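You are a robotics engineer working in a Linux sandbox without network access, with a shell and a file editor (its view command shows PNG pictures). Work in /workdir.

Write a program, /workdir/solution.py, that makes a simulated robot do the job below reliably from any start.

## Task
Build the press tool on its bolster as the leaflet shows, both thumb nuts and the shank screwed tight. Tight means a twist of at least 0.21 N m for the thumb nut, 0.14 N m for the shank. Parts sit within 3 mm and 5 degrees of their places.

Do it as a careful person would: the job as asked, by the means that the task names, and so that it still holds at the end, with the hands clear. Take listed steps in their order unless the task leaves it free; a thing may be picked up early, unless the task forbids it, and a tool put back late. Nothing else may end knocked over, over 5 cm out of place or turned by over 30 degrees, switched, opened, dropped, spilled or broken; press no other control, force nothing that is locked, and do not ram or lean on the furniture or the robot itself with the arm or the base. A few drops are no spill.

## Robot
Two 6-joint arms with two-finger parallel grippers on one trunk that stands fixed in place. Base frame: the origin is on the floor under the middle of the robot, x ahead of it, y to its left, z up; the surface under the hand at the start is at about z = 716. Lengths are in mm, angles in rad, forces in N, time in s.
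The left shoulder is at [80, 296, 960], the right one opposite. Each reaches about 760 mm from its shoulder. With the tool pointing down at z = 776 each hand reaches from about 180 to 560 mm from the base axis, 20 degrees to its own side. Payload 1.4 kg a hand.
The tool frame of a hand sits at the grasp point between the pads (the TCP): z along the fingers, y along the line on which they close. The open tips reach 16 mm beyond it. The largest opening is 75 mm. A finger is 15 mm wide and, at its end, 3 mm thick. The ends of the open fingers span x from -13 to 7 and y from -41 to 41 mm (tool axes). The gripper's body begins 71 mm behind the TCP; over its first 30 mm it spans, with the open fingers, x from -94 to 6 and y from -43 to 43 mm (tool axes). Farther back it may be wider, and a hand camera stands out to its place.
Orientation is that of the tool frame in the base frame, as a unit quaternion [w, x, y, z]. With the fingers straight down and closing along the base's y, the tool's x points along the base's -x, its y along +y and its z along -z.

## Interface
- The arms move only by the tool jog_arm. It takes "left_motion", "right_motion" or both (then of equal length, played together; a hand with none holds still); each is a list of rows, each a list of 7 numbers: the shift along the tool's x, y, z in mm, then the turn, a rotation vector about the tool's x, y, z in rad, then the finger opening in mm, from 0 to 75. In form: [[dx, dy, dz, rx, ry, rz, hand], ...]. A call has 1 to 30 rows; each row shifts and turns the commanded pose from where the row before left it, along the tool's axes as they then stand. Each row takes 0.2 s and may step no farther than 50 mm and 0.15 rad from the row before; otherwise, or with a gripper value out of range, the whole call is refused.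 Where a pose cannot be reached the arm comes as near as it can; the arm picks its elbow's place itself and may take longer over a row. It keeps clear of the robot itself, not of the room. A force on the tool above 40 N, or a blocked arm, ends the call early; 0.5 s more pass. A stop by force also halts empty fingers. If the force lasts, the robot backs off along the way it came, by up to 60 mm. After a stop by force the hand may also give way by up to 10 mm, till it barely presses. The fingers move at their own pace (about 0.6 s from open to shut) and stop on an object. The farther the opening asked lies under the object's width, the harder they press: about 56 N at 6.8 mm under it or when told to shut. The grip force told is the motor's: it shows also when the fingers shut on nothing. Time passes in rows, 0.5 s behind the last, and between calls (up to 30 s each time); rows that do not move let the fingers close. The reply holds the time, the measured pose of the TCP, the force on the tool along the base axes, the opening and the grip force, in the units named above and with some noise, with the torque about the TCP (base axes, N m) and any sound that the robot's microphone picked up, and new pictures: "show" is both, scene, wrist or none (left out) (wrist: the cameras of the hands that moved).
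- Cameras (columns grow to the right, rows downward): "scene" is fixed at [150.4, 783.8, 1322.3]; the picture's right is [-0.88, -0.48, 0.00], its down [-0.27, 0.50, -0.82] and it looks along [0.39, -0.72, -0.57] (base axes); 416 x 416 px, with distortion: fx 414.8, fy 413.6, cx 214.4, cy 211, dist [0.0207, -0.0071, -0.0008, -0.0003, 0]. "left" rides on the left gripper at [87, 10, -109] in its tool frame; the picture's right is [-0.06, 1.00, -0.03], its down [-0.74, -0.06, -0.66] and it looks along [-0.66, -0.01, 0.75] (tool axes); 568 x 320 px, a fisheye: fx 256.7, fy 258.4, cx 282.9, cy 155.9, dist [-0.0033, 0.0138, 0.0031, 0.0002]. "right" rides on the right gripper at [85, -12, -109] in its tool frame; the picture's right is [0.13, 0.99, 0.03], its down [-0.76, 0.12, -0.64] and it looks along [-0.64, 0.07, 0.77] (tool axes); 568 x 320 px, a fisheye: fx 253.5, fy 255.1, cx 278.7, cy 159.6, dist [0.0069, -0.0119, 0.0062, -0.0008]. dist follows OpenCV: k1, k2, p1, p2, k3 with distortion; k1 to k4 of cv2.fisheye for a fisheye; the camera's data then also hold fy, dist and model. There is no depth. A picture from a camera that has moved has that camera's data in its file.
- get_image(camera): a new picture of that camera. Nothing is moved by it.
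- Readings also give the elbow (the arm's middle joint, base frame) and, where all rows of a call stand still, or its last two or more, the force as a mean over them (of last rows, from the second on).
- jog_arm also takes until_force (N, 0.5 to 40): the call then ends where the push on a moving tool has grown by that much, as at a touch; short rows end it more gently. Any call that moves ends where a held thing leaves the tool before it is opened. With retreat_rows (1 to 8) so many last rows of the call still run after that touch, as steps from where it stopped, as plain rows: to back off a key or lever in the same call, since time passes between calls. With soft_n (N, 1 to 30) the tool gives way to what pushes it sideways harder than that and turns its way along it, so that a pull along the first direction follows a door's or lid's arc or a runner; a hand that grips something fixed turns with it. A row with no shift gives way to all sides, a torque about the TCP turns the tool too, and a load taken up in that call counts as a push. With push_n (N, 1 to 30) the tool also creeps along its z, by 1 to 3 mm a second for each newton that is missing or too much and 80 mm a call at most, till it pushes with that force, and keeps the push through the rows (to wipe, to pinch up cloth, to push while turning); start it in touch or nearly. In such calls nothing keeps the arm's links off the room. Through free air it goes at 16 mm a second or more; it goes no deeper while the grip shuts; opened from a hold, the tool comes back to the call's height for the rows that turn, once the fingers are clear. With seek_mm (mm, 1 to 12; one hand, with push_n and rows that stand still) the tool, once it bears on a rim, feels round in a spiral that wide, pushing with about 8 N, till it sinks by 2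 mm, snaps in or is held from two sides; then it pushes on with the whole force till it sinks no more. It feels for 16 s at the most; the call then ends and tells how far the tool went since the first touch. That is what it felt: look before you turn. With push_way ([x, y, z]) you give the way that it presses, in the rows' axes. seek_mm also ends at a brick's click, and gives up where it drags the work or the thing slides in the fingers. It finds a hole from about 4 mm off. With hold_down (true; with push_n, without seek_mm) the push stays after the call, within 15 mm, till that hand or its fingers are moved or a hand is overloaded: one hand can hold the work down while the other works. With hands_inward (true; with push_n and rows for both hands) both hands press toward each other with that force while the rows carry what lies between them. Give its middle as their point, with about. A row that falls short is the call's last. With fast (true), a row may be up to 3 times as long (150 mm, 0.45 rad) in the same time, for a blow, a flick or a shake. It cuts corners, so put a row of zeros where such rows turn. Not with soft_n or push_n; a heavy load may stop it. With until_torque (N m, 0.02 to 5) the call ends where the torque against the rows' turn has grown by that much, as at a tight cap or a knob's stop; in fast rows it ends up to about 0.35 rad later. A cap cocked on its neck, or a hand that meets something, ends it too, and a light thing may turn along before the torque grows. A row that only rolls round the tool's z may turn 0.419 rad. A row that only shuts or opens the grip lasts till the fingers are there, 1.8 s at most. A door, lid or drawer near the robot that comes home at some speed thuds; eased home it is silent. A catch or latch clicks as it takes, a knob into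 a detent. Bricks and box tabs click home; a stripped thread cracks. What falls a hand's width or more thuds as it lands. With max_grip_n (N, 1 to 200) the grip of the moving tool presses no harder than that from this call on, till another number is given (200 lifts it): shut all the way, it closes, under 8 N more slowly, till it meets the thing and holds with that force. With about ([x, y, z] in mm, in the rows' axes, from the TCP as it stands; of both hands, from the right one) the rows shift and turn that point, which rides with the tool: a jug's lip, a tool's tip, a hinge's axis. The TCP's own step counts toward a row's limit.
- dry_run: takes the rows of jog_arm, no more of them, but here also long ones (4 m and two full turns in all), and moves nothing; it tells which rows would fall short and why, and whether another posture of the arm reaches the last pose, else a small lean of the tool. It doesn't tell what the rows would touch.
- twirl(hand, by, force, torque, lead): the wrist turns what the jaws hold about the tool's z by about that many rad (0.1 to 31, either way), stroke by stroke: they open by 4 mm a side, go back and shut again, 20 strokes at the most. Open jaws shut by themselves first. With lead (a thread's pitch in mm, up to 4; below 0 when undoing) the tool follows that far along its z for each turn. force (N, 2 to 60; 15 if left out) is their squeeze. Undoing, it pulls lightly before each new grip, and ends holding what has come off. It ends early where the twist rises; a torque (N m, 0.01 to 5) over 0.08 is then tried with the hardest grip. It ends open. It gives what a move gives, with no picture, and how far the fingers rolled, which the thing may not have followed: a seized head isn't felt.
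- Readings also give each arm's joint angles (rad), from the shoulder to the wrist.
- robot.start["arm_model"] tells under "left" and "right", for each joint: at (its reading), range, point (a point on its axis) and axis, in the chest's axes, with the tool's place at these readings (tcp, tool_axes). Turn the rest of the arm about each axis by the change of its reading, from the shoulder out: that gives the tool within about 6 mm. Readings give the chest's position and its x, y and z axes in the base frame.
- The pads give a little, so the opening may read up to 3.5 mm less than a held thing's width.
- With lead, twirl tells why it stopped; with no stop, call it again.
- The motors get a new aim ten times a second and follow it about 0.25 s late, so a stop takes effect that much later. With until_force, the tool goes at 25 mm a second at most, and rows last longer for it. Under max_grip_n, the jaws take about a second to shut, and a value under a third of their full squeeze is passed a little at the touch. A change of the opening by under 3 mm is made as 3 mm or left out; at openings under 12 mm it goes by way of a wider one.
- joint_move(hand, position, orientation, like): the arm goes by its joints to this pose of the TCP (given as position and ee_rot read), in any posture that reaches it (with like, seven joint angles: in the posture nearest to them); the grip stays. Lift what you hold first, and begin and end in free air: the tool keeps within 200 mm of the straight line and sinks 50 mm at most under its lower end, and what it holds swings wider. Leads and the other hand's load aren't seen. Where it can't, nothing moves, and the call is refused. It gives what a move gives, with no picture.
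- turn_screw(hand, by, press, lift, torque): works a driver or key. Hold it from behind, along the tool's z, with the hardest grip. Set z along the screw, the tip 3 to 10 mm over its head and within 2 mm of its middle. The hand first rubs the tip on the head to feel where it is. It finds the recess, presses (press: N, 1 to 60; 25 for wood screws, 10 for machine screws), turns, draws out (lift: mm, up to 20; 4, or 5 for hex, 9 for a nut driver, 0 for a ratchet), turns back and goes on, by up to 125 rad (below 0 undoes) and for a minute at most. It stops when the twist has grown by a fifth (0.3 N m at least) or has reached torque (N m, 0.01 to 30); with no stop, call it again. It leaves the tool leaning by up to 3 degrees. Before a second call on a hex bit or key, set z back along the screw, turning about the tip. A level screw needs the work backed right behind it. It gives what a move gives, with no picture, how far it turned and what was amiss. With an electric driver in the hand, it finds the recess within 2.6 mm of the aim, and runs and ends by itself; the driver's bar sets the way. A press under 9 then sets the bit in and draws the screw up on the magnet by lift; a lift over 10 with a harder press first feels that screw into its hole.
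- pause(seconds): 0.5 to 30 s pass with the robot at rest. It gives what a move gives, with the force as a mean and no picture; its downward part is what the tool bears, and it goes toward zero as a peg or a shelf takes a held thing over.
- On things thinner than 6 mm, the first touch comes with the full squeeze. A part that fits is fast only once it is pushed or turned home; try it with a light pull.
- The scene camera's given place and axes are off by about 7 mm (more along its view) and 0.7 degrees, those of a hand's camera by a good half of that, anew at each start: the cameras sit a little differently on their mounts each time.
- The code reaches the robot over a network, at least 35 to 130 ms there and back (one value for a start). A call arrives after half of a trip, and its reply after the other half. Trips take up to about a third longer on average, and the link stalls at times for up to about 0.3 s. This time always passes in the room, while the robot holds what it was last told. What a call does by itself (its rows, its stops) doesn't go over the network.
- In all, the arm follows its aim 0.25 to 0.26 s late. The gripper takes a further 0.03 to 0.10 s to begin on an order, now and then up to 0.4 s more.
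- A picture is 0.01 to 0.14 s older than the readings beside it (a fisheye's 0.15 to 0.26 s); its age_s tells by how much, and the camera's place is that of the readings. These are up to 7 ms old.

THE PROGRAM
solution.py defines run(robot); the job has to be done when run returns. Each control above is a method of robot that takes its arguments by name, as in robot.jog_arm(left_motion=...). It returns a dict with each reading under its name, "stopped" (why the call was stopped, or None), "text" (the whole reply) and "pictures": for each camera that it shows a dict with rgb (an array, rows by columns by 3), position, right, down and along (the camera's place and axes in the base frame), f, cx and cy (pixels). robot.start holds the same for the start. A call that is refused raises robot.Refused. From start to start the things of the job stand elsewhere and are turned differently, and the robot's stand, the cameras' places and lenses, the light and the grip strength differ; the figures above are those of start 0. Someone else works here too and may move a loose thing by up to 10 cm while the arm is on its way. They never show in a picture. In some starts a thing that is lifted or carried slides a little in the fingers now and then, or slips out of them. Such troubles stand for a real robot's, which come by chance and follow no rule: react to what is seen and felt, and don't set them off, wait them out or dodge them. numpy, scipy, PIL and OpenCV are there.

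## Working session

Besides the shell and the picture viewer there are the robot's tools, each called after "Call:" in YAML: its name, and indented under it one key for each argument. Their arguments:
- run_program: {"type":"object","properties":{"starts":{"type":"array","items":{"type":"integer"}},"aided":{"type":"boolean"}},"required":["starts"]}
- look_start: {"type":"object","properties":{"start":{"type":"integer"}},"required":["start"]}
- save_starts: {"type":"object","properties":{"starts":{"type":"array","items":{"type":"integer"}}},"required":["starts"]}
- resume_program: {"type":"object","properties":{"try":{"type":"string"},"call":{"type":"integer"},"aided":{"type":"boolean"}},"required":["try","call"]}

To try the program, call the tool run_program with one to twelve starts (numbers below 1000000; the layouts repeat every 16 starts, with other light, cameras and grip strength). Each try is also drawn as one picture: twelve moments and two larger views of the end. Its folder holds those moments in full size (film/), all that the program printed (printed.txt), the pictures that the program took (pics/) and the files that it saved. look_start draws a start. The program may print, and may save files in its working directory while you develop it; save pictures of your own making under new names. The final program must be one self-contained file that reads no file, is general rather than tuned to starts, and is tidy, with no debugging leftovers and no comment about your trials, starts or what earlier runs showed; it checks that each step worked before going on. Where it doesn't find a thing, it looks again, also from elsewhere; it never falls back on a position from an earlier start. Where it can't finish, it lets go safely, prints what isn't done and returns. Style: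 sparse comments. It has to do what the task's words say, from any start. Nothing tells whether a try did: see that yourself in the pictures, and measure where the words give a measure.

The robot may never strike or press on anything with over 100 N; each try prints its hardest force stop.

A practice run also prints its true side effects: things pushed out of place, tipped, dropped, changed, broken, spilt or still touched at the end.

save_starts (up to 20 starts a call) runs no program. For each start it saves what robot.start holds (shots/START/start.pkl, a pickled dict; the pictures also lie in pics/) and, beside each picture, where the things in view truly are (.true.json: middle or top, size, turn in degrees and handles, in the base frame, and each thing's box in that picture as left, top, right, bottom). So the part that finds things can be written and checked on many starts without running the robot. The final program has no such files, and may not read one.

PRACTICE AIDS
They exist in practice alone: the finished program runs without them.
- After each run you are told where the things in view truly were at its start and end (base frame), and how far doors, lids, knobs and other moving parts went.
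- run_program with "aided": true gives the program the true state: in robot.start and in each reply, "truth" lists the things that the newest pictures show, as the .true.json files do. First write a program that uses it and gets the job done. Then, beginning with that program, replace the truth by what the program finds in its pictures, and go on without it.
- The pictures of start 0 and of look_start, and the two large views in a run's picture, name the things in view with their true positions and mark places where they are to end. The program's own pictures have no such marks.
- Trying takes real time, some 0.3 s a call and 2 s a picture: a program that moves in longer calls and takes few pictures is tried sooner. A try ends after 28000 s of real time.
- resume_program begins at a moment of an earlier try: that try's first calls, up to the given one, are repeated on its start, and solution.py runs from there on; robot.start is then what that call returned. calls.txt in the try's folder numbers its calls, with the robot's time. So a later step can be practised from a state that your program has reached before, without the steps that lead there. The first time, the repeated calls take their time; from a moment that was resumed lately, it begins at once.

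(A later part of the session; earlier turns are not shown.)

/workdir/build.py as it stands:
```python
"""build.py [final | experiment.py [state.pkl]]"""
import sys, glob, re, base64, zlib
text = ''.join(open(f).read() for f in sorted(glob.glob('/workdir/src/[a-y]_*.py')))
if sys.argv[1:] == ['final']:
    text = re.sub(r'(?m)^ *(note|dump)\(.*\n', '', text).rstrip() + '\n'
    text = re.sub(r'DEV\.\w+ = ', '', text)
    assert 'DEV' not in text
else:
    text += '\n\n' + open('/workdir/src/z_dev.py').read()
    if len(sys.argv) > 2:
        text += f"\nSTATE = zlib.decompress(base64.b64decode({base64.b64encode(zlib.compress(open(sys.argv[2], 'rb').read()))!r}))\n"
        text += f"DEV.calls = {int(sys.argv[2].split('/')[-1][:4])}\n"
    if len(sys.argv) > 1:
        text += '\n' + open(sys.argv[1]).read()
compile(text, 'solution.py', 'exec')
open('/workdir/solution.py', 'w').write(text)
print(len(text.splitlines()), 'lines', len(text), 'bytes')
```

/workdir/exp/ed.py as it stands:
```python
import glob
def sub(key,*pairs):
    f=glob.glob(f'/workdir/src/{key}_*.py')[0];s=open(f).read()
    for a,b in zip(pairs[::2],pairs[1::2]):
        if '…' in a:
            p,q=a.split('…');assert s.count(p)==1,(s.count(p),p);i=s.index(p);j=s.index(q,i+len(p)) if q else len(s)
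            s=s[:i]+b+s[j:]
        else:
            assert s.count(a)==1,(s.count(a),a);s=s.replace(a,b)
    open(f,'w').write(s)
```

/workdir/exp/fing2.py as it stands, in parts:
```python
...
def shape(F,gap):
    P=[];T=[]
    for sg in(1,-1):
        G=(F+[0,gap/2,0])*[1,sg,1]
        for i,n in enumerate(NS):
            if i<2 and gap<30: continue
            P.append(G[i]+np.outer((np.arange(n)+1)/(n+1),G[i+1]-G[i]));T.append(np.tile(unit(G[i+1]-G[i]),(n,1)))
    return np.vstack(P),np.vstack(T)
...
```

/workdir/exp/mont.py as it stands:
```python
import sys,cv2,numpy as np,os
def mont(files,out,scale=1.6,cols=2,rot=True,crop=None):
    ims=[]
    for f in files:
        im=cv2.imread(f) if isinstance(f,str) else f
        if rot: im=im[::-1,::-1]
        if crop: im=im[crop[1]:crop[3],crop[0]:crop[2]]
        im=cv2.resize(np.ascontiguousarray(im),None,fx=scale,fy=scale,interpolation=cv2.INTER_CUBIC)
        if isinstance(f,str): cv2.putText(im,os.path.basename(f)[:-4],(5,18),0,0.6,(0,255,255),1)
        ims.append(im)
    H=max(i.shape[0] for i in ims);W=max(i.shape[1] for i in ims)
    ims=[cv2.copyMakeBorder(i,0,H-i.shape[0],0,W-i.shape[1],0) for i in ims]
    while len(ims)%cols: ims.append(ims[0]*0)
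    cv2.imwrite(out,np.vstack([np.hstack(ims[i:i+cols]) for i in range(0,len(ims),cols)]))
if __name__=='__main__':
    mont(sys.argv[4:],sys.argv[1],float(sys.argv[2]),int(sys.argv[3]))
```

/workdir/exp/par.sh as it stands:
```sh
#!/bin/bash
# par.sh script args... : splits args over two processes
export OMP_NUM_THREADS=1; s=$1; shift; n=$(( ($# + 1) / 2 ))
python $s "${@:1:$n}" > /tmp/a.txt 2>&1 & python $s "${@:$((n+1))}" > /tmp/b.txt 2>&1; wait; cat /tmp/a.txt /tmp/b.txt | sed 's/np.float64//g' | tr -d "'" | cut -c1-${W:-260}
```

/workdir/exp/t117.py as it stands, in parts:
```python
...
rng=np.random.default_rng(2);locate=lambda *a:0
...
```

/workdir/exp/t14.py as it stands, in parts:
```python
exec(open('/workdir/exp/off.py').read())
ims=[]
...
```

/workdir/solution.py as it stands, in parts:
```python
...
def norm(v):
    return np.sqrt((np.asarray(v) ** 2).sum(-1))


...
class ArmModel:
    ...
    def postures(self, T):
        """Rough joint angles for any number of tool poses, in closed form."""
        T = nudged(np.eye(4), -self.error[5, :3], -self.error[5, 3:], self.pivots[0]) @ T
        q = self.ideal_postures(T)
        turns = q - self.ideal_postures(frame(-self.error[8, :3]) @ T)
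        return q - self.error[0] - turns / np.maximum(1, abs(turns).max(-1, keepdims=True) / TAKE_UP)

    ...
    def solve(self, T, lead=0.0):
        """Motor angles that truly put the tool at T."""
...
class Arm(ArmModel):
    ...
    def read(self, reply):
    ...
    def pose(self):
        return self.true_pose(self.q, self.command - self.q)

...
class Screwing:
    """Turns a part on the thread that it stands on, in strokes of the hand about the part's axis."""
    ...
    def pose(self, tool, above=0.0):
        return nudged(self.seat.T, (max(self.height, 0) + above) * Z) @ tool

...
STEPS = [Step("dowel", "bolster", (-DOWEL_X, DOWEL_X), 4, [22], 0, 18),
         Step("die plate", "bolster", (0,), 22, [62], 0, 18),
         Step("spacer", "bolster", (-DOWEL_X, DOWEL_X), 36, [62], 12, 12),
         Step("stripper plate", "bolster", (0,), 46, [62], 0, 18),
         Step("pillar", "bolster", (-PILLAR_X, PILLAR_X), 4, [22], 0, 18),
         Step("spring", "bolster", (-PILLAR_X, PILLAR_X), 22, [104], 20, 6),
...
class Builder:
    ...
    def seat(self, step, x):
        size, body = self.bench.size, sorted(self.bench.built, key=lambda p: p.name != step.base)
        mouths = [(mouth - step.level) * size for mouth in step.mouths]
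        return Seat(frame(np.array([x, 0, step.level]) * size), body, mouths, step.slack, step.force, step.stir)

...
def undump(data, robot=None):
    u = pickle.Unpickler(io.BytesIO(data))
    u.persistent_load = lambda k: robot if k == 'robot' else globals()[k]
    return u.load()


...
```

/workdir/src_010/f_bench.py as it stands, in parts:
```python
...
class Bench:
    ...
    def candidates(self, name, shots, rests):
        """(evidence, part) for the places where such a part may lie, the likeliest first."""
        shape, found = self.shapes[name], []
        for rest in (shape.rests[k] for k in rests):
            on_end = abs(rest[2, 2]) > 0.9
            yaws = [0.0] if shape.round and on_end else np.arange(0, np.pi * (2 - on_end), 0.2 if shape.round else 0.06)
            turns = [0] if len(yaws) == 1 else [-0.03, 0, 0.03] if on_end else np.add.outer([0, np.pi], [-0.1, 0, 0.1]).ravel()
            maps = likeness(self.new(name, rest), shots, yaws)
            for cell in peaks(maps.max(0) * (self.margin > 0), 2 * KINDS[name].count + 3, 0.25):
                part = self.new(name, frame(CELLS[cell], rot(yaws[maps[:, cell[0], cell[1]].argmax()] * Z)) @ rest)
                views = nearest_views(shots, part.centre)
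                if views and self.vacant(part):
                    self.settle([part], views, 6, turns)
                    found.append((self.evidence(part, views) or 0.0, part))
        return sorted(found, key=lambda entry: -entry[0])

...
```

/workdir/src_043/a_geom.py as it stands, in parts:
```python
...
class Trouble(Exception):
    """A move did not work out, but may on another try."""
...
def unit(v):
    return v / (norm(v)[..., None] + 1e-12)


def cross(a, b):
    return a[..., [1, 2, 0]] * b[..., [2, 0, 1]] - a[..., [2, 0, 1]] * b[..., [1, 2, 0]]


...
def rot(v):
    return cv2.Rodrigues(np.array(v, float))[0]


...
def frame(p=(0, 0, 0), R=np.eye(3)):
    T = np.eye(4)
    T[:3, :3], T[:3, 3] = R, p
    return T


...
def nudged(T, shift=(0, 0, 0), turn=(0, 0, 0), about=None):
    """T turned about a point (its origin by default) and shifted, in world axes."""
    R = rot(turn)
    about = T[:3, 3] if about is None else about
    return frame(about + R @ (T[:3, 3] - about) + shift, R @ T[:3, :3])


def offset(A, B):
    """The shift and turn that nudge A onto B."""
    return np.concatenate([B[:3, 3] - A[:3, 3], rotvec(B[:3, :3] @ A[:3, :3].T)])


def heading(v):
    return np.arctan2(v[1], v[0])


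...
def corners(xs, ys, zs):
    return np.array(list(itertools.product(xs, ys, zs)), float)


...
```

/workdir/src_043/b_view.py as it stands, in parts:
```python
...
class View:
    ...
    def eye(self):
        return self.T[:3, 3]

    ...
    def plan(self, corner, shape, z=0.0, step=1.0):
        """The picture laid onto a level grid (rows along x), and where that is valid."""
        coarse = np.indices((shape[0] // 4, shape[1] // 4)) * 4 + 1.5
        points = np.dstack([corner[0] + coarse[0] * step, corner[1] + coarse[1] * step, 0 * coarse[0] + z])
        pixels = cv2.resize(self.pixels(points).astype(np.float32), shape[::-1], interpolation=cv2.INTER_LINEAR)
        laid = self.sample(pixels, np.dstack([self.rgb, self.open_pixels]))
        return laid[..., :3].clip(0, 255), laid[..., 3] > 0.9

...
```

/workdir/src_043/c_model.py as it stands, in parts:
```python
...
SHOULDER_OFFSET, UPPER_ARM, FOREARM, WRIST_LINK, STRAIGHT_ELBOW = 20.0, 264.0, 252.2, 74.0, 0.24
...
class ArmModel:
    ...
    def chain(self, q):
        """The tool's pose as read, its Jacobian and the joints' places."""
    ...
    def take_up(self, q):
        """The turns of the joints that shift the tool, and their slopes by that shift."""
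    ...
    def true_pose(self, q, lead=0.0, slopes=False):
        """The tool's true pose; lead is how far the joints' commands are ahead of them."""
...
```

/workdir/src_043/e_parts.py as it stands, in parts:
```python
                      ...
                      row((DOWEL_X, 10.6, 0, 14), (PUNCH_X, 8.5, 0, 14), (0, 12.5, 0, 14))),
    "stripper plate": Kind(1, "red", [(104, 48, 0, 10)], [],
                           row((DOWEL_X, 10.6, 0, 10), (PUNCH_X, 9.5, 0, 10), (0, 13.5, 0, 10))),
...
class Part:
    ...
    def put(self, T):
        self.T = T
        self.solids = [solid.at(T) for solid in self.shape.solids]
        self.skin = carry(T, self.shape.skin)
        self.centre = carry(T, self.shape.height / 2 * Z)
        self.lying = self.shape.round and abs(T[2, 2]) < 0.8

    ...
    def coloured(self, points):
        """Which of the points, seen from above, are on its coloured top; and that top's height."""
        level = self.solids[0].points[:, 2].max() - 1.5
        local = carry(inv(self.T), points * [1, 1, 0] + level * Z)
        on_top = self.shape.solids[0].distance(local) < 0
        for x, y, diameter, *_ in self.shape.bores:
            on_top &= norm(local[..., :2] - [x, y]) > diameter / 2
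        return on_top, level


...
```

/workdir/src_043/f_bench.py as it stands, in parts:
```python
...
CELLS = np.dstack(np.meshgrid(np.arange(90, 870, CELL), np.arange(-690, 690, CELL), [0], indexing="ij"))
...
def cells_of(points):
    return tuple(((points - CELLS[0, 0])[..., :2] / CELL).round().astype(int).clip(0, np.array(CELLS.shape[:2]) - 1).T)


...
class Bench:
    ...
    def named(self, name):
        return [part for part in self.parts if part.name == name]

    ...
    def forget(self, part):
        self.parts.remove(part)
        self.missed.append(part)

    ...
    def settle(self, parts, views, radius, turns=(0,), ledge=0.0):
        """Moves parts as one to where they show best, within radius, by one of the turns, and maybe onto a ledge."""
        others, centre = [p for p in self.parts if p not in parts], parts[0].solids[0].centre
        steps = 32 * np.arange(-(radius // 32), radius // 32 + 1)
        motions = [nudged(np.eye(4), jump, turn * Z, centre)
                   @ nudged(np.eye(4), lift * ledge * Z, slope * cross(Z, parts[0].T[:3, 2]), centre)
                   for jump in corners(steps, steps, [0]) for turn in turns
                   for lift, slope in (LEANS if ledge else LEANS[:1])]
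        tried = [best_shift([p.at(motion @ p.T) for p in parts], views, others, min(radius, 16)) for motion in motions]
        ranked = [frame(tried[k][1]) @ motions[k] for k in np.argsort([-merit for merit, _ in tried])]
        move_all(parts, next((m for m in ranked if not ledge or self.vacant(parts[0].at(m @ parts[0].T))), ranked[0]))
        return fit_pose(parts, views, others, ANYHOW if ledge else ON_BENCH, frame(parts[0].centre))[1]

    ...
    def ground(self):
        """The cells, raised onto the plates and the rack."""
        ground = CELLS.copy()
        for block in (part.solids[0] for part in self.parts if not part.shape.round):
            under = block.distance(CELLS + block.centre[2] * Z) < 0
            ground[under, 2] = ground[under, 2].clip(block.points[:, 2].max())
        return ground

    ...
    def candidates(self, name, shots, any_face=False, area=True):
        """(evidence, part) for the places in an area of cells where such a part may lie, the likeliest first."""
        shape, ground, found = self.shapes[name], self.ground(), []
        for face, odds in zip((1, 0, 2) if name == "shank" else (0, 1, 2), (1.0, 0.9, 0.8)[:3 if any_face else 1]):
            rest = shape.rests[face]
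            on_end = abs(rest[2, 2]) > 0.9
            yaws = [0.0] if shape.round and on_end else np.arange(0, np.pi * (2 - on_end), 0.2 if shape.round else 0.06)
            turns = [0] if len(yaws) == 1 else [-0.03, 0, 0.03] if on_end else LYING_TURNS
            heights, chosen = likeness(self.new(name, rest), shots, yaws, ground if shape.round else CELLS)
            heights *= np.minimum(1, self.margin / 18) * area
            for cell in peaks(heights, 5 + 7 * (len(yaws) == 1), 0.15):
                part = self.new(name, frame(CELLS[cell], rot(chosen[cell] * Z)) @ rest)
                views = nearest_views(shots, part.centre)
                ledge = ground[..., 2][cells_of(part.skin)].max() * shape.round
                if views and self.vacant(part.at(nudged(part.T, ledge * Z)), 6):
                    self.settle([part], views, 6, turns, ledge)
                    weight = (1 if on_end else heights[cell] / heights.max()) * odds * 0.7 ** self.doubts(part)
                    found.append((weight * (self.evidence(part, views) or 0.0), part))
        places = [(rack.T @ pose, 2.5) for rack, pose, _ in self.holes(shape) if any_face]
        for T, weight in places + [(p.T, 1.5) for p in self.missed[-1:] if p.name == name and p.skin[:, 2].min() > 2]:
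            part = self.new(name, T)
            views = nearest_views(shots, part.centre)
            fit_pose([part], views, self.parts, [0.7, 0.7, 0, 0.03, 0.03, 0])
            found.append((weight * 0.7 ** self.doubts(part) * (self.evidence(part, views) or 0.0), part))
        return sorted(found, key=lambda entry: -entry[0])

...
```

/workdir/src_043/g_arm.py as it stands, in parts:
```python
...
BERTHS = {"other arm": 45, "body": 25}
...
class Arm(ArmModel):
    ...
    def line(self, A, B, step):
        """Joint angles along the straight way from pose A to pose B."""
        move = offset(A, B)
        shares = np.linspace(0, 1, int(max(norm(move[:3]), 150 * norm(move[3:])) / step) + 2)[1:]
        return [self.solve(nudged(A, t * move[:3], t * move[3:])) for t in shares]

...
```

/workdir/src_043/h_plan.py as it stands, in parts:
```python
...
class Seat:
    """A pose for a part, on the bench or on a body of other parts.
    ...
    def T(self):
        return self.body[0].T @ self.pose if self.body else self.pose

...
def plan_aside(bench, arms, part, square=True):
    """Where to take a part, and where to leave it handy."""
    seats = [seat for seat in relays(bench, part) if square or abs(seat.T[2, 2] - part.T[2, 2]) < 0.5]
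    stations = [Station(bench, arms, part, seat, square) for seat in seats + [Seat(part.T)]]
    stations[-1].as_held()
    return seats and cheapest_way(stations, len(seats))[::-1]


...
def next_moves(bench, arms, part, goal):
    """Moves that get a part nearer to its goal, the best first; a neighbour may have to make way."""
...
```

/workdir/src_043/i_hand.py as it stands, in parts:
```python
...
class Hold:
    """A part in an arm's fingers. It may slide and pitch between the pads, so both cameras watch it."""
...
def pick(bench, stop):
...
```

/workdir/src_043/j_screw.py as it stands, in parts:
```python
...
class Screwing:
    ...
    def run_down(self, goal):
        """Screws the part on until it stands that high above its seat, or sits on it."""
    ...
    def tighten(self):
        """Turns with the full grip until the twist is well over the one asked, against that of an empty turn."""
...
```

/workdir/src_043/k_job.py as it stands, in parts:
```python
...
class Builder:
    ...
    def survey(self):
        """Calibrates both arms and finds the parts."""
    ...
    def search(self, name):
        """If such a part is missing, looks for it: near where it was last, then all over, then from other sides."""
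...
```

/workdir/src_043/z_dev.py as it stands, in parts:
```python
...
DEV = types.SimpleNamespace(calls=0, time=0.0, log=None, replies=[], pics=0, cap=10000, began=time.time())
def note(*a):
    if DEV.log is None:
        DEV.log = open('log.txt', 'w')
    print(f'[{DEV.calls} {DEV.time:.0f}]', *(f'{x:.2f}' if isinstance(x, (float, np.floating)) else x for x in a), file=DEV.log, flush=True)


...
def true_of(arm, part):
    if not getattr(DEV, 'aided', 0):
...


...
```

```bash
cd /workdir/exp && cat > e100.py <<'E'
from ed import sub
sub('e', "        level = self.solids[0].points[:, 2].max() - 1.5\n",
 "        level = np.sort(self.solids[0].points[:, 2])[-1 if self.shape.round else -4:].mean() - 1.5\n")
sub('f', """        motions = [nudged(np.eye(4), jump, turn * Z, centre)
                   @ nudged(np.eye(4), lift * ledge * Z, slope * cross(Z, parts[0].T[:3, 2]), centre)
                   for jump in corners(steps, steps, [0]) for turn in turns
                   for lift, slope in (LEANS if ledge else LEANS[:1])]
""", """        hinges = cross(Z, parts[0].T[:3, [2] if parts[0].shape.round else [0, 1]].T)
        leans = [nudged(np.eye(4), lift * ledge * Z, slope * hinge, centre)
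                 for lift, slope in LEANS for hinge in hinges[:2 if slope else 1]]
        motions = [nudged(np.eye(4), jump, turn * Z, centre) @ lean
                   for jump in corners(steps, steps, [0]) for turn in turns for lean in (leans if ledge else leans[:1])]
""",
"        shape, ground, found = self.shapes[name], self.ground(), []\n",
"        shape, found = self.shapes[name], []\n        ground = self.ground() if shape.round or any_face else CELLS\n",
"shots, yaws, ground if shape.round else CELLS)", "shots, yaws, ground)",
"[cells_of(part.skin)].max() * shape.round\n", "[cells_of(part.skin)].max()\n")
E
python e100.py && cat > x1.py <<'E'
def experiment(robot):
    job=Builder(robot);job.survey();bench=job.bench
    bolster=bench.named("bolster")[0];name="stripper plate"
    near=-np.sign(bolster.T[0,1])
    try:
        for y in (0, near*56):
            part=bench.named(name)[0]
            seats=[Seat(frame([0,y,bolster.shape.height],rot(a*Z)),[bolster]) for a in ((0.5,-0.5,0) if y==0 else (1.57,1.2,-1.2,0.9,-0.9,0.5,-0.5))]
            stops=next(s for s in (plan(bench,job.arms,part,seat) for seat in seats) if s and s[1].seat in seats)
            pick(bench,stops[0]);job.stop=stops[1];Hold(bench,job.holder).put(stops[1])
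            note("PUT",part.centre,part.T[:3,2]*1e3)
            bench.forget(part);t=time.time();job.search(name);part=bench.named(name)[0]
            DEV.aided=1
            print("FOUND",part.centre,part.T[:3,2]*1e3,round(time.time()-t),[true_of(a,part) for a in job.arms])
        stops=plan_aside(bench,job.arms,part) or plan_aside(bench,job.arms,part,False)
        pick(bench,stops[0]);job.stop=stops[1];Hold(bench,job.holder).put(stops[1])
        print("ASIDE",part.centre,stops[0].square)
    except (Trouble,Failure) as why: note("FAILURE",why,traceback.format_exc());print("FAILURE",why)
E
cd .. && python build.py exp/x1.py
```

```text
2631 lines 135407 bytes
```

Call:
run_program:
  starts: [332,322]
  aided: true

```text
start 332: the program ran to its end; ended at 317 s after 198 calls; force stops 0; side effects: none; picture: runs/044_start332/film.png
truly, at the start (base frame, mm): guide pillar middle [576.0, 404.0, 778.0], turned -110.0 degrees; long dowel middle [557.0, 305.0, 758.0], turned -58.0 degrees; brass spacer middle [665.0, 455.0, 731.0], turned -174.0 degrees; pillar spring middle [476.0, 515.0, 747.0], turned 59.0 degrees; bronze guide bush middle [526.0, 184.0, 738.0], turned -83.0 degrees; guide pillar middle [567.0, 355.0, 778.0], turned -68.0 degrees; long dowel middle [547.0, 256.0, 758.0], turned 170.0 degrees; brass spacer middle [408.0, 285.0, 731.0], turned -89.0 degrees; pillar spring middle [407.0, 21.0, 747.0], turned 176.0 degrees; bronze guide bush middle [454.0, 325.0, 738.0], turned -150.0 degrees; die plate middle [427.0, -378.0, 733.0], turned 107.0 degrees; stripper plate middle [388.0, -134.0, 731.0], turned 38.0 degrees; punch plate middle [589.0, -190.0, 749.0], turned -133.0 degrees; thin punch middle [415.0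, 134.0, 749.0], turned -87.0 degrees; thick punch middle [422.0, 470.0, 749.0], turned -72.0 degrees; thin punch middle [688.0, 333.0, 749.0], turned 101.0 degrees
truly, at the end (base frame, mm): guide pillar middle [576.0, 404.0, 778.0], turned -110.0 degrees; long dowel middle [557.0, 305.0, 758.0], turned -58.0 degrees; brass spacer middle [665.0, 455.0, 731.0], turned -174.0 degrees; pillar spring middle [476.0, 515.0, 747.0], turned 59.0 degrees; bronze guide bush middle [526.0, 184.0, 738.0], turned -83.0 degrees; guide pillar middle [567.0, 355.0, 778.0], turned -68.0 degrees; long dowel middle [547.0, 256.0, 758.0], turned 170.0 degrees; brass spacer middle [408.0, 285.0, 731.0], turned -89.0 degrees; pillar spring middle [407.0, 21.0, 747.0], turned 176.0 degrees; bronze guide bush middle [454.0, 325.0, 738.0], turned -150.0 degrees; die plate middle [427.0, -378.0, 733.0], turned 107.0 degrees; stripper plate middle [443.0, -122.0, 731.0], turned -150.0 degrees; punch plate middle [589.0, -190.0, 749.0], turned -133.0 degrees; thin punch middle [415.0, 134.0, 749.0], turned -87.0 degrees; thick punch middle [422.0, 470.0, 749.0], turned -72.0 degrees; thin punch middle [688.0, 333.0, 749.0], turned 101.0 degrees
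FOUND [519.8  20.8  26.1] [   3.    -2.8 1000. ] 46 [[([523.0, 23.0, 752.0], 91.0, 0)], [([523.0, 23.0, 752.0], 91.0, 0)]]
FOUND [470.8  -7.7  21.9] [-299.1 -175.4  938. ] 31 [[([474.0, -6.0, 748.0], -150.0, 20)], [([474.0, -6.0, 748.0], -150.0, 20)]]
ASIDE [ 438.5 -122.9    4.8] True

start 322: the program ran to its end; ended at 330 s after 199 calls; force stops 0; side effects: none; picture: runs/044_start322/film.png
truly, at the start (base frame, mm): guide pillar middle [607.0, 237.0, 779.0], turned -81.0 degrees; long dowel middle [624.0, 138.0, 759.0], turned -122.0 degrees; brass spacer middle [656.0, 32.0, 732.0], turned 73.0 degrees; pillar spring middle [785.0, 249.0, 748.0], turned -27.0 degrees; bronze guide bush middle [389.0, 130.0, 738.0], turned -163.0 degrees; guide pillar middle [615.0, 188.0, 779.0], turned 110.0 degrees; long dowel middle [633.0, 88.0, 759.0], turned 67.0 degrees; brass spacer middle [726.0, 150.0, 732.0], turned -97.0 degrees; pillar spring middle [515.0, 275.0, 748.0], turned 73.0 degrees; bronze guide bush middle [427.0, 295.0, 738.0], turned -71.0 degrees; die plate middle [384.0, 29.0, 733.0], turned -88.0 degrees; stripper plate middle [388.0, -497.0, 732.0], turned 174.0 degrees; punch plate middle [560.0, -398.0, 750.0], turned 135.0 degrees; thin punch middle [534.0, 346.0, 750.0], turned 41.0 degrees; thick punch middle [569.0, -268.0, 750.0], turned 59.0 degrees; thin punch middle [455.0, 78.0, 750.0], turned -87.0 degrees
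truly, at the end (base frame, mm): guide pillar middle [607.0, 237.0, 779.0], turned -81.0 degrees; long dowel middle [624.0, 138.0, 759.0], turned -122.0 degrees; brass spacer middle [656.0, 32.0, 732.0], turned 73.0 degrees; pillar spring middle [785.0, 249.0, 748.0], turned -27.0 degrees; bronze guide bush middle [389.0, 130.0, 738.0], turned -163.0 degrees; guide pillar middle [615.0, 188.0, 779.0], turned 110.0 degrees; long dowel middle [633.0, 88.0, 759.0], turned 67.0 degrees; brass spacer middle [726.0, 150.0, 732.0], turned -97.0 degrees; pillar spring middle [515.0, 275.0, 748.0], turned 73.0 degrees; bronze guide bush middle [427.0, 295.0, 738.0], turned -71.0 degrees; die plate middle [384.0, 29.0, 733.0], turned -88.0 degrees; stripper plate middle [438.0, -214.0, 732.0], turned -179.0 degrees; punch plate middle [560.0, -398.0, 750.0], turned 135.0 degrees; thin punch middle [534.0, 346.0, 750.0], turned 41.0 degrees; thin punch middle [455.0, 78.0, 750.0], turned -87.0 degrees; head plate middle [392.0, -330.0, 733.0], turned -144.0 degrees
FOUND [ 576.  -103.6   26.2] [   1.1    2.1 1000. ] 43 [[([579.0, -106.0, 753.0], 151.0, 0)], [([579.0, -106.0, 753.0], 151.0, 0)]]
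FOUND [ 529.3 -133.9   21.9] [-293.4 -184.5  938. ] 39 [[([532.0, -136.0, 749.0], -147.0, 20)], [([532.0, -136.0, 749.0], -147.0, 20)]]
ASIDE [ 433.9 -210.2    4.8] True
```

```bash
cd /workdir/exp && export OMP_NUM_THREADS=1; ls ../runs/044_start332 | head -30; cat t20.py | head -30; cat > t130.py <<'E'
exec(open('/workdir/exp/off.py').read())
import glob
job,shots=undump(open(glob.glob(f'/workdir/runs/044_start{sys.argv[1]}/*survey.pkl')[0],'rb').read())
bench,arms=job.bench,job.arms
for a in arms: print(a.side,(a.error[0]*1e3).round(),a.error[8,:3],a.error[6,:3],a.error[5]*[1,1,1,1e3,1e3,1e3])
for step in STEPS:
    for x in step.places:
        goal=job.seat(step,x)
        part=min(set(bench.named(step.name))-set(bench.built),key=lambda p:norm((p.T-goal.T)[:3,3]))
        part.put(goal.T)
        if step.thread:
            C=Screwing(bench,arms,part,goal,step.thread);arm=C.arm
            print(step.name,arm.side,len(C.tools),np.degrees(np.arccos(-C.tools[0][2,2])).round())
            for k,tool in enumerate(C.tools):
                out=[]
                for h in (0,20,40)[:3 if k==0 else 1]:
                    T=C.pose(tool,h)
                    try: out.append((arm.postures(T),arm.solve(T)))
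                    except Trouble: out.append((arm.postures(T),'FAIL'))
                if k==0 or any(isinstance(o[1],str) for o in out): print('  ',k,*out,sep='\n     ')
            part.put(C.seat.T)
        bench.built.append(part)
E
python t130.py 332
```

```text
0075_survey.pkl
0080_confirm.pkl
0084_grip.pkl
0122_search.pkl
0132_confirm.pkl
0139_grip.pkl
0173_search.pkl
0180_confirm.pkl
0186_grip.pkl
calls.txt
film
film.png
log.txt
pics
printed.txt
replies.pkl
solution.py
from off import *
import off,types
np.set_printoptions(precision=1)
L=[];off.note=lambda *a:L.append(a)
def fake(s):
    arms=survey_of(s)[0];b=pickle.load(open(f'cache/b{s}.pkl','rb'));b.built=b.named('bolster');b.missed=[]
    b.resize(b.size);renew(b.parts,b.size)
    for a in arms:
        a.__class__=Arm;a.sign=1 if a.side=='left' else -1;a.berths={"other arm":45,"body":25}
        a.parking=frame([200, 500 * a.sign, 230], tool_axes(0.9 * a.sign));a.held=None;a.grasp=np.eye(4)
        a.q=a.postures(a.parking);a.command=a.q.copy();a.gap=a.opening=0;a.bias[:]=0
    arms[0].partner,arms[1].partner=arms[::-1]
    return arms,b
def goal_of(bench,step,x):
    return Builder.seat(types.SimpleNamespace(bench=bench),step,x)
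if __name__=='__main__':
  for s in map(int,sys.argv[1:]):
    arms,bench=fake(s);size=bench.size;out=[];t=time.time()
    for step in STEPS:
        for x in step.places:
            goal=goal_of(bench,step,x)
            c=[p for p in bench.named(step.name) if p not in bench.built]
            if not c: continue
            part=min(c,key=lambda p:norm(p.T[:3,3]-goal.T[:3,3]));txt=[];cost=0
            for _ in range(8):
                stops=next(filter(None,next_moves(bench,arms,part,goal)),None)
                if not stops: txt.append('FAIL'+str(part.centre.round()));cost=99;break
                if isinstance(stops,Drag):
                    txt.append('DRAG'+str(stops.shift.round())+str([l[2] for l in L if l[0]=='  drags'][-1]).replace('None','-').replace(', ',''));cost+=9;part.put(nudged(part.T,stops.shift));continue
                a,b=stops;u=L[-1][2];cost+=u[0][3]+u[1][3]+2
left [ 7. 25. 21. 26. 25. 73.] [13.44  0.18  9.1 ] [ 0.06  0.46 -2.  ] [ -0.28  -0.65 -15.8   -3.32 -32.17  -0.01]
right [-18.   8.   0. -33. -54.  -6.] [-9.22 -4.46 -5.42] [ 0.72  0.17 -1.57] [  0.29   0.66  -2.    -2.99 -15.06  -0.03]
thumb nut left 7 36.0
  
     0
     (array([0.68, 0.97, 0.91, 0.82, 2.03, 0.78]), array([0.68, 0.98, 0.88, 0.83, 2.03, 0.78]))
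     (array([0.68, 0.97, 0.83, 0.9 , 2.03, 0.78]), array([0.68, 0.98, 0.81, 0.91, 2.03, 0.78]))
     (array([0.67, 1.  , 0.7 , 1.  , 2.02, 0.77]), array([0.67, 1.01, 0.66, 1.02, 2.03, 0.77]))
thumb nut left 10 18.0
  
     0
     (array([0.54, 0.96, 0.87, 1.19, 1.84, 1.25]), array([0.54, 0.96, 0.85, 1.2 , 1.84, 1.24]))
     (array([0.54, 0.97, 0.75, 1.29, 1.84, 1.24]), array([0.53, 0.98, 0.73, 1.31, 1.84, 1.24]))
     (array([0.53, 1.04, 0.54, 1.44, 1.84, 1.24]), array([0.53, 1.08, 0.45, 1.49, 1.84, 1.23]))
shank left 8 30.0
  
     0
     (array([0.62, 0.86, 1.06, 0.83, 1.93, 0.75]), array([0.62, 0.86, 1.04, 0.84, 1.93, 0.75]))
     (array([0.62, 0.85, 1.  , 0.9 , 1.93, 0.75]), array([0.62, 0.86, 0.98, 0.91, 1.93, 0.75]))
     (array([0.62, 0.85, 0.92, 0.98, 1.93, 0.75]), array([0.62, 0.86, 0.89, 0.99, 1.93, 0.75]))
```

```bash
cd /workdir/exp && export OMP_NUM_THREADS=1 && cat > t131.py <<'E'
exec(open('/workdir/exp/off.py').read())
import glob
job,shots=undump(open(glob.glob(f'/workdir/runs/044_start{sys.argv[1]}/*survey.pkl')[0],'rb').read())
bench,arms=job.bench,job.arms;rng=np.random.default_rng(0)
for step in STEPS:
    for x in step.places:
        goal=job.seat(step,x)
        part=min(set(bench.named(step.name))-set(bench.built),key=lambda p:norm((p.T-goal.T)[:3,3]))
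        part.put(goal.T)
        if step.thread:
            out=[];pose=goal.pose
            for n in range(8 if step.name=='shank' else 3):
                goal.pose=nudged(pose,rng.normal(size=3)*[2,2,.5]);part.put(goal.T)
                C=Screwing(bench,arms,part,goal,step.thread);arm=C.arm;T=C.pose(C.tools[0],40)
                try: q=round(arm.solve(T)[2],2)
                except Trouble: q='FAIL'
                out.append(f"{arm.side[0]}{len(C.tools)}/{np.degrees(np.arccos(-C.tools[0][2,2])):.0f}:{arm.postures(T)[2]:.2f}>{q}")
            goal.pose=pose;print(step.name,*out)
            part.put(C.seat.T)
        bench.built.append(part)
E
./par.sh t131.py 332 322
```

```text
thumb nut l7/36:0.70>0.66 l7/36:0.69>0.66 r9/42:0.62>0.62
thumb nut l11/24:0.65>0.62 l11/24:0.61>0.57 l11/24:0.68>0.65
shank l6/24:0.84>0.82 l7/24:0.60>0.55 l9/36:0.83>0.81 l9/42:0.92>0.9 l5/24:0.77>0.75 l9/36:0.82>0.79 l8/30:0.91>0.88 l7/24:0.58>0.53
thumb nut r7/30:0.56>0.52 r7/30:0.55>0.5 r7/30:0.63>0.6
thumb nut r8/30:0.63>0.6 r8/30:0.64>0.61 r8/30:0.64>0.62
shank r9/48:1.04>1.03 r7/30:0.74>0.72 r8/36:0.68>0.66 r9/42:0.85>0.83 r4/24:0.54>0.49 r8/36:0.68>0.65 r9/42:0.85>0.84 r7/30:0.72>0.7
```

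```bash
cd /workdir/exp && export OMP_NUM_THREADS=1 && python - <<'E'
s=open('t131.py').read()
s=s.replace("""                try: q=round(arm.solve(T)[2],2)
                except Trouble: q='FAIL'
""","""                q=[]
                for b in (0,2,4,7):
                    arm.bias[:3]=-b*unit((T[:3,3]-arm.base)*[1,1,0])
                    try: q.append(round(arm.line(C.pose(C.tools[0],35),C.pose(C.tools[0],2),6)[0][2],2))
                    except Trouble: q.append('FAIL')
                arm.bias[:]=0;q='/'.join(map(str,q))
""").replace("8 if step.name=='shank' else 3","8 if step.name=='shank' else 3")
open('t131.py','w').write(s)
E
python t131.py 332 > /tmp/before.txt &
sleep 3
cat > e101.py <<'E'
from ed import sub
sub('c', '''    def solve(self, T, lead=0.0):…    def leeway''', '''    def solve(self, T):
        """Motor angles that truly put the tool at T; at the end of its reach the hand leans out a little."""
        hinge, scale = unit(cross(T[:3, 3] - self.base, Z)), np.array([1, 1, 1, 250, 250, 250])
        for lean in (0, 0.015, 0.03, 0.05, 0.08):
            goal = nudged(T, turn=lean * hinge)
            q = self.postures(goal)
            for _ in range(15):
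                q[2] = max(q[2], STRAIGHT_ELBOW + 0.1)
                miss = offset(self.true_pose(q), goal) * scale
                if norm(miss) < 0.05:
                    return q
                J = self.chain(q + self.take_up(q)[0] / 2)[1] * scale[:, None]
                q += solve(J.T @ J + 4 * np.eye(6), J.T @ miss).clip(-0.3, 0.3)
        raise Trouble(f"the {self.side} arm cannot reach that far")

''')
sub('g', "        self.berths = dict(BERTHS)\n", "        self.berths, self.flops = dict(BERTHS), []\n",
'''    def rates(self):
''', '''    def flopped(self, poses):
        """How often something went wrong with the tool in a pose like each of these."""
        return sum((abs(poses - T) < [0.3, 0.3, 0.3, 30]).all((-1, -2)) for T in self.flops)

    def rates(self):
''')
sub('h', "* tilt ** 2 + 1.5 * blind\n", "* tilt ** 2 + 1.5 * blind + 0.4 * arm.flopped(self.poses)\n")
sub('h', '''            cost = (0.5 * tilt + (1 + 2 * bool(seat.mouths)) * tilt ** 2 + 1.5 * blind + 0.4 * arm.flopped(self.poses)
                    + 3 * (0.3 - leeway).clip(0) + 1.5 * (1.25 - q[..., 2]).clip(0)
''', '''            cost = (0.5 * tilt + (1 + 2 * bool(seat.mouths)) * tilt ** 2 + 1.5 * blind
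                    + 3 * (0.3 - leeway).clip(0) + 1.5 * (1.25 - q[..., 2]).clip(0) + 0.4 * arm.flopped(self.poses)
''')
sub('j', '''        merits = [len(tools) - 12 * pitch - 99 * (len(tools) < 3) for tools, _, pitch in sweeps]
''', '''        merits = [len(tools) - 12 * pitch - 99 * (len(tools) < 3) - np.sum(arm.flopped(self.seat.T @ tools[:1]))
                  for tools, arm, pitch in sweeps]
''')
sub('k', "        self.bench, self.stop, self.snags = None, None, 0\n", "        self.bench, self.stop, self.aim, self.snags = None, None, None, 0\n",
'''            self.stop, self.snags = stops[1], 0
''', '''            self.stop, self.snags = stops[1], 0
            self.aim = stops[0].arm, stops[0].seat.T @ stops[0].tool
''',
'''        Hold(bench, arm).put(self.stop)
''', '''        self.aim = arm, self.stop.seat.T @ self.stop.tool
        Hold(bench, arm).put(self.stop)
''',
'''    def fit(self, step, goal):
''', '''    def screwing(self, part, step, goal):
        screwing = Screwing(self.bench, self.arms, part, goal, step.thread)
        self.aim = screwing.arm, screwing.seat.T @ screwing.tools[0]
        return screwing

    def fit(self, step, goal):
''',
"            Screwing(bench, self.arms, part, goal, step.thread).run_down(", "            self.screwing(part, step, goal).run_down(",
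"        Screwing(self.bench, self.arms, part, goal, step.thread).tighten()\n", "        self.screwing(part, step, goal).tighten()\n",
'''        self.snags += 1
        for arm in self.arms:
''', '''        self.snags += 1
        if self.aim:
            (arm, T), self.aim = self.aim, None
            arm.flops.append(T)
        for arm in self.arms:
''',
'''            self.tasks.pop(0)
''', '''            self.tasks.pop(0)
            for arm in self.arms:
                arm.flops.clear()
''')
E
python e101.py; grep -n "solve(.*,.*)" ../src/*.py | grep "\.solve(" | grep -v nudged; python t131.py 332; wait; echo BEFORE; cat /tmp/before.txt
```

```text
../src/k_job.py:55:                arm.follow([arm.solve(T)], rest)
BEFORE
thumb nut l7/36:0.70>0.75/0.71/0.66/0.56 l7/36:0.69>0.74/0.7/0.65/0.55 r9/42:0.62>0.66/0.64/0.61/0.57
thumb nut l11/24:0.65>0.72/0.67/0.62/0.49 l11/24:0.61>0.69/0.64/0.57/FAIL l11/24:0.68>0.74/0.7/0.65/0.55
shank l6/24:0.84>0.88/0.85/0.82/0.77 l7/24:0.60>0.68/0.63/0.56/FAIL l9/36:0.83>0.86/0.83/0.81/0.75 l9/42:0.92>0.94/0.92/0.9/0.86 l5/24:0.77>0.83/0.79/0.75/0.69 l9/36:0.82>0.85/0.82/0.79/0.74 l8/30:0.91>0.92/0.9/0.88/0.84 l7/24:0.58>0.67/0.61/0.54/FAILTraceback (most recent call last):
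  File "/workdir/exp/t131.py", line 14, in <module>
    C=Screwing(bench,arms,part,goal,step.thread);arm=C.arm;T=C.pose(C.tools[0],40)
  File "/workdir/src/j_screw.py", line 13, in __init__
    merits = [len(tools) - 12 * pitch - 99 * (len(tools) < 3) - np.sum(arm.flopped(self.seat.T @ tools[:1]))
                                                                       ~~~~~~~~~~~^^^^^^^^^^^^^^^^^^^^^^^^^
  File "/workdir/src/g_arm.py", line 61, in flopped
    return sum((abs(poses - T) < [0.3, 0.3, 0.3, 30]).all((-1, -2)) for T in self.flops)
                                                                             ^^^^^^^^^^
AttributeError: 'Arm' object has no attribute 'flops'
```

```bash
cd /workdir/exp && export OMP_NUM_THREADS=1 && sed -i 's/^bench,arms=job.bench,job.arms;/Arm.flops=[];bench,arms=job.bench,job.arms;/' t131.py && cat > t132.py <<'E'
exec(open('/workdir/exp/off.py').read())
import glob
job,shots=undump(open(glob.glob(f'/workdir/runs/044_start{sys.argv[1]}/*survey.pkl')[0],'rb').read())
bench,arms=job.bench,job.arms
for a in arms:a.flops=[]
def d(s): T=s.seat.T@s.tool;return f"{s.arm.side[0]} t{np.degrees(np.arccos(-T[2,2])):.0f} y{np.degrees(heading(T[:3,1])):.0f}"
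for step in STEPS:
    for x in step.places:
        goal=job.seat(step,x)
        part=min(set(bench.named(step.name))-set(bench.built),key=lambda p:norm((p.T-goal.T)[:3,3]))
        if step.name in('punch plate','thick punch'):
          for k in (0,1):
            out=[]
            for n in range(4):
                s=next(filter(None,next_moves(bench,arms,part,goal)));out.append(d(s[0])+'>'+d(s[1]));s[k].arm.flops.append(s[k].seat.T@s[k].tool)
            print(step.name,k,out)
            for a in arms:a.flops=[]
        part.put(goal.T)
        if step.name=='shank':
            for n in range(5):
                C=job.screwing(part,step,goal);print(C.arm.side,len(C.tools),round(np.degrees(np.arccos(-C.tools[0][2,2]))),end='; ');job.aim[0].flops.append(job.aim[1])
        if step.thread: part.put(goal.T@frame(-7*Z))
        bench.built.append(part)
E
python t131.py 332 > /tmp/a.txt & python t132.py 332; wait; echo; cat /tmp/a.txt
```

```text
punch plate 0 ['r t24 y137>r t24 y180', 'r t24 y137>r t24 y180', 'r t24 y137>r t24 y180', 'r t48 y137>r t48 y180']
punch plate 1 ['r t24 y137>r t24 y180', 'r t24 y137>r t24 y30', 'r t24 y137>r t24 y-150', 'r t24 y137>r t24 y180']
thick punch 0 ['l t24 y120>l t24 y45', 'l t24 y150>l t24 y45', 'l t24 y90>l t24 y45', 'l t24 y60>l t24 y45']
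thick punch 1 ['l t24 y120>l t24 y45', 'l t24 y120>l t24 y15', 'l t24 y120>l t24 y45', 'l t24 y120>l t24 y15']
left 8 30; left 8 30; left 8 30; right 7 36; left 8 30; 
thumb nut l7/36:0.70>0.75/0.71/0.66/0.56 l7/36:0.69>0.74/0.7/0.65/0.55 r9/42:0.62>0.66/0.64/0.61/0.57
thumb nut l11/24:0.65>0.72/0.67/0.62/0.49 l11/24:0.61>0.69/0.64/0.57/0.6 l11/24:0.68>0.74/0.7/0.65/0.55
shank l6/24:0.84>0.88/0.85/0.82/0.77 l7/24:0.60>0.68/0.63/0.56/0.59 l9/36:0.83>0.86/0.83/0.81/0.75 l9/42:0.92>0.94/0.92/0.9/0.86 l5/24:0.77>0.83/0.79/0.75/0.69 l9/36:0.82>0.85/0.82/0.79/0.74 l8/30:0.91>0.92/0.9/0.88/0.84 l7/24:0.58>0.67/0.61/0.54/0.57
```

```bash
cd /workdir/exp && python - <<'E'
from ed import sub
sub('j', "- np.sum(arm.flopped(", "- 2 * np.sum(arm.flopped(")
E
cd .. && python build.py && mkdir -p src_045 && cp src/* src_045/
```

```text
2632 lines 135243 bytes
```

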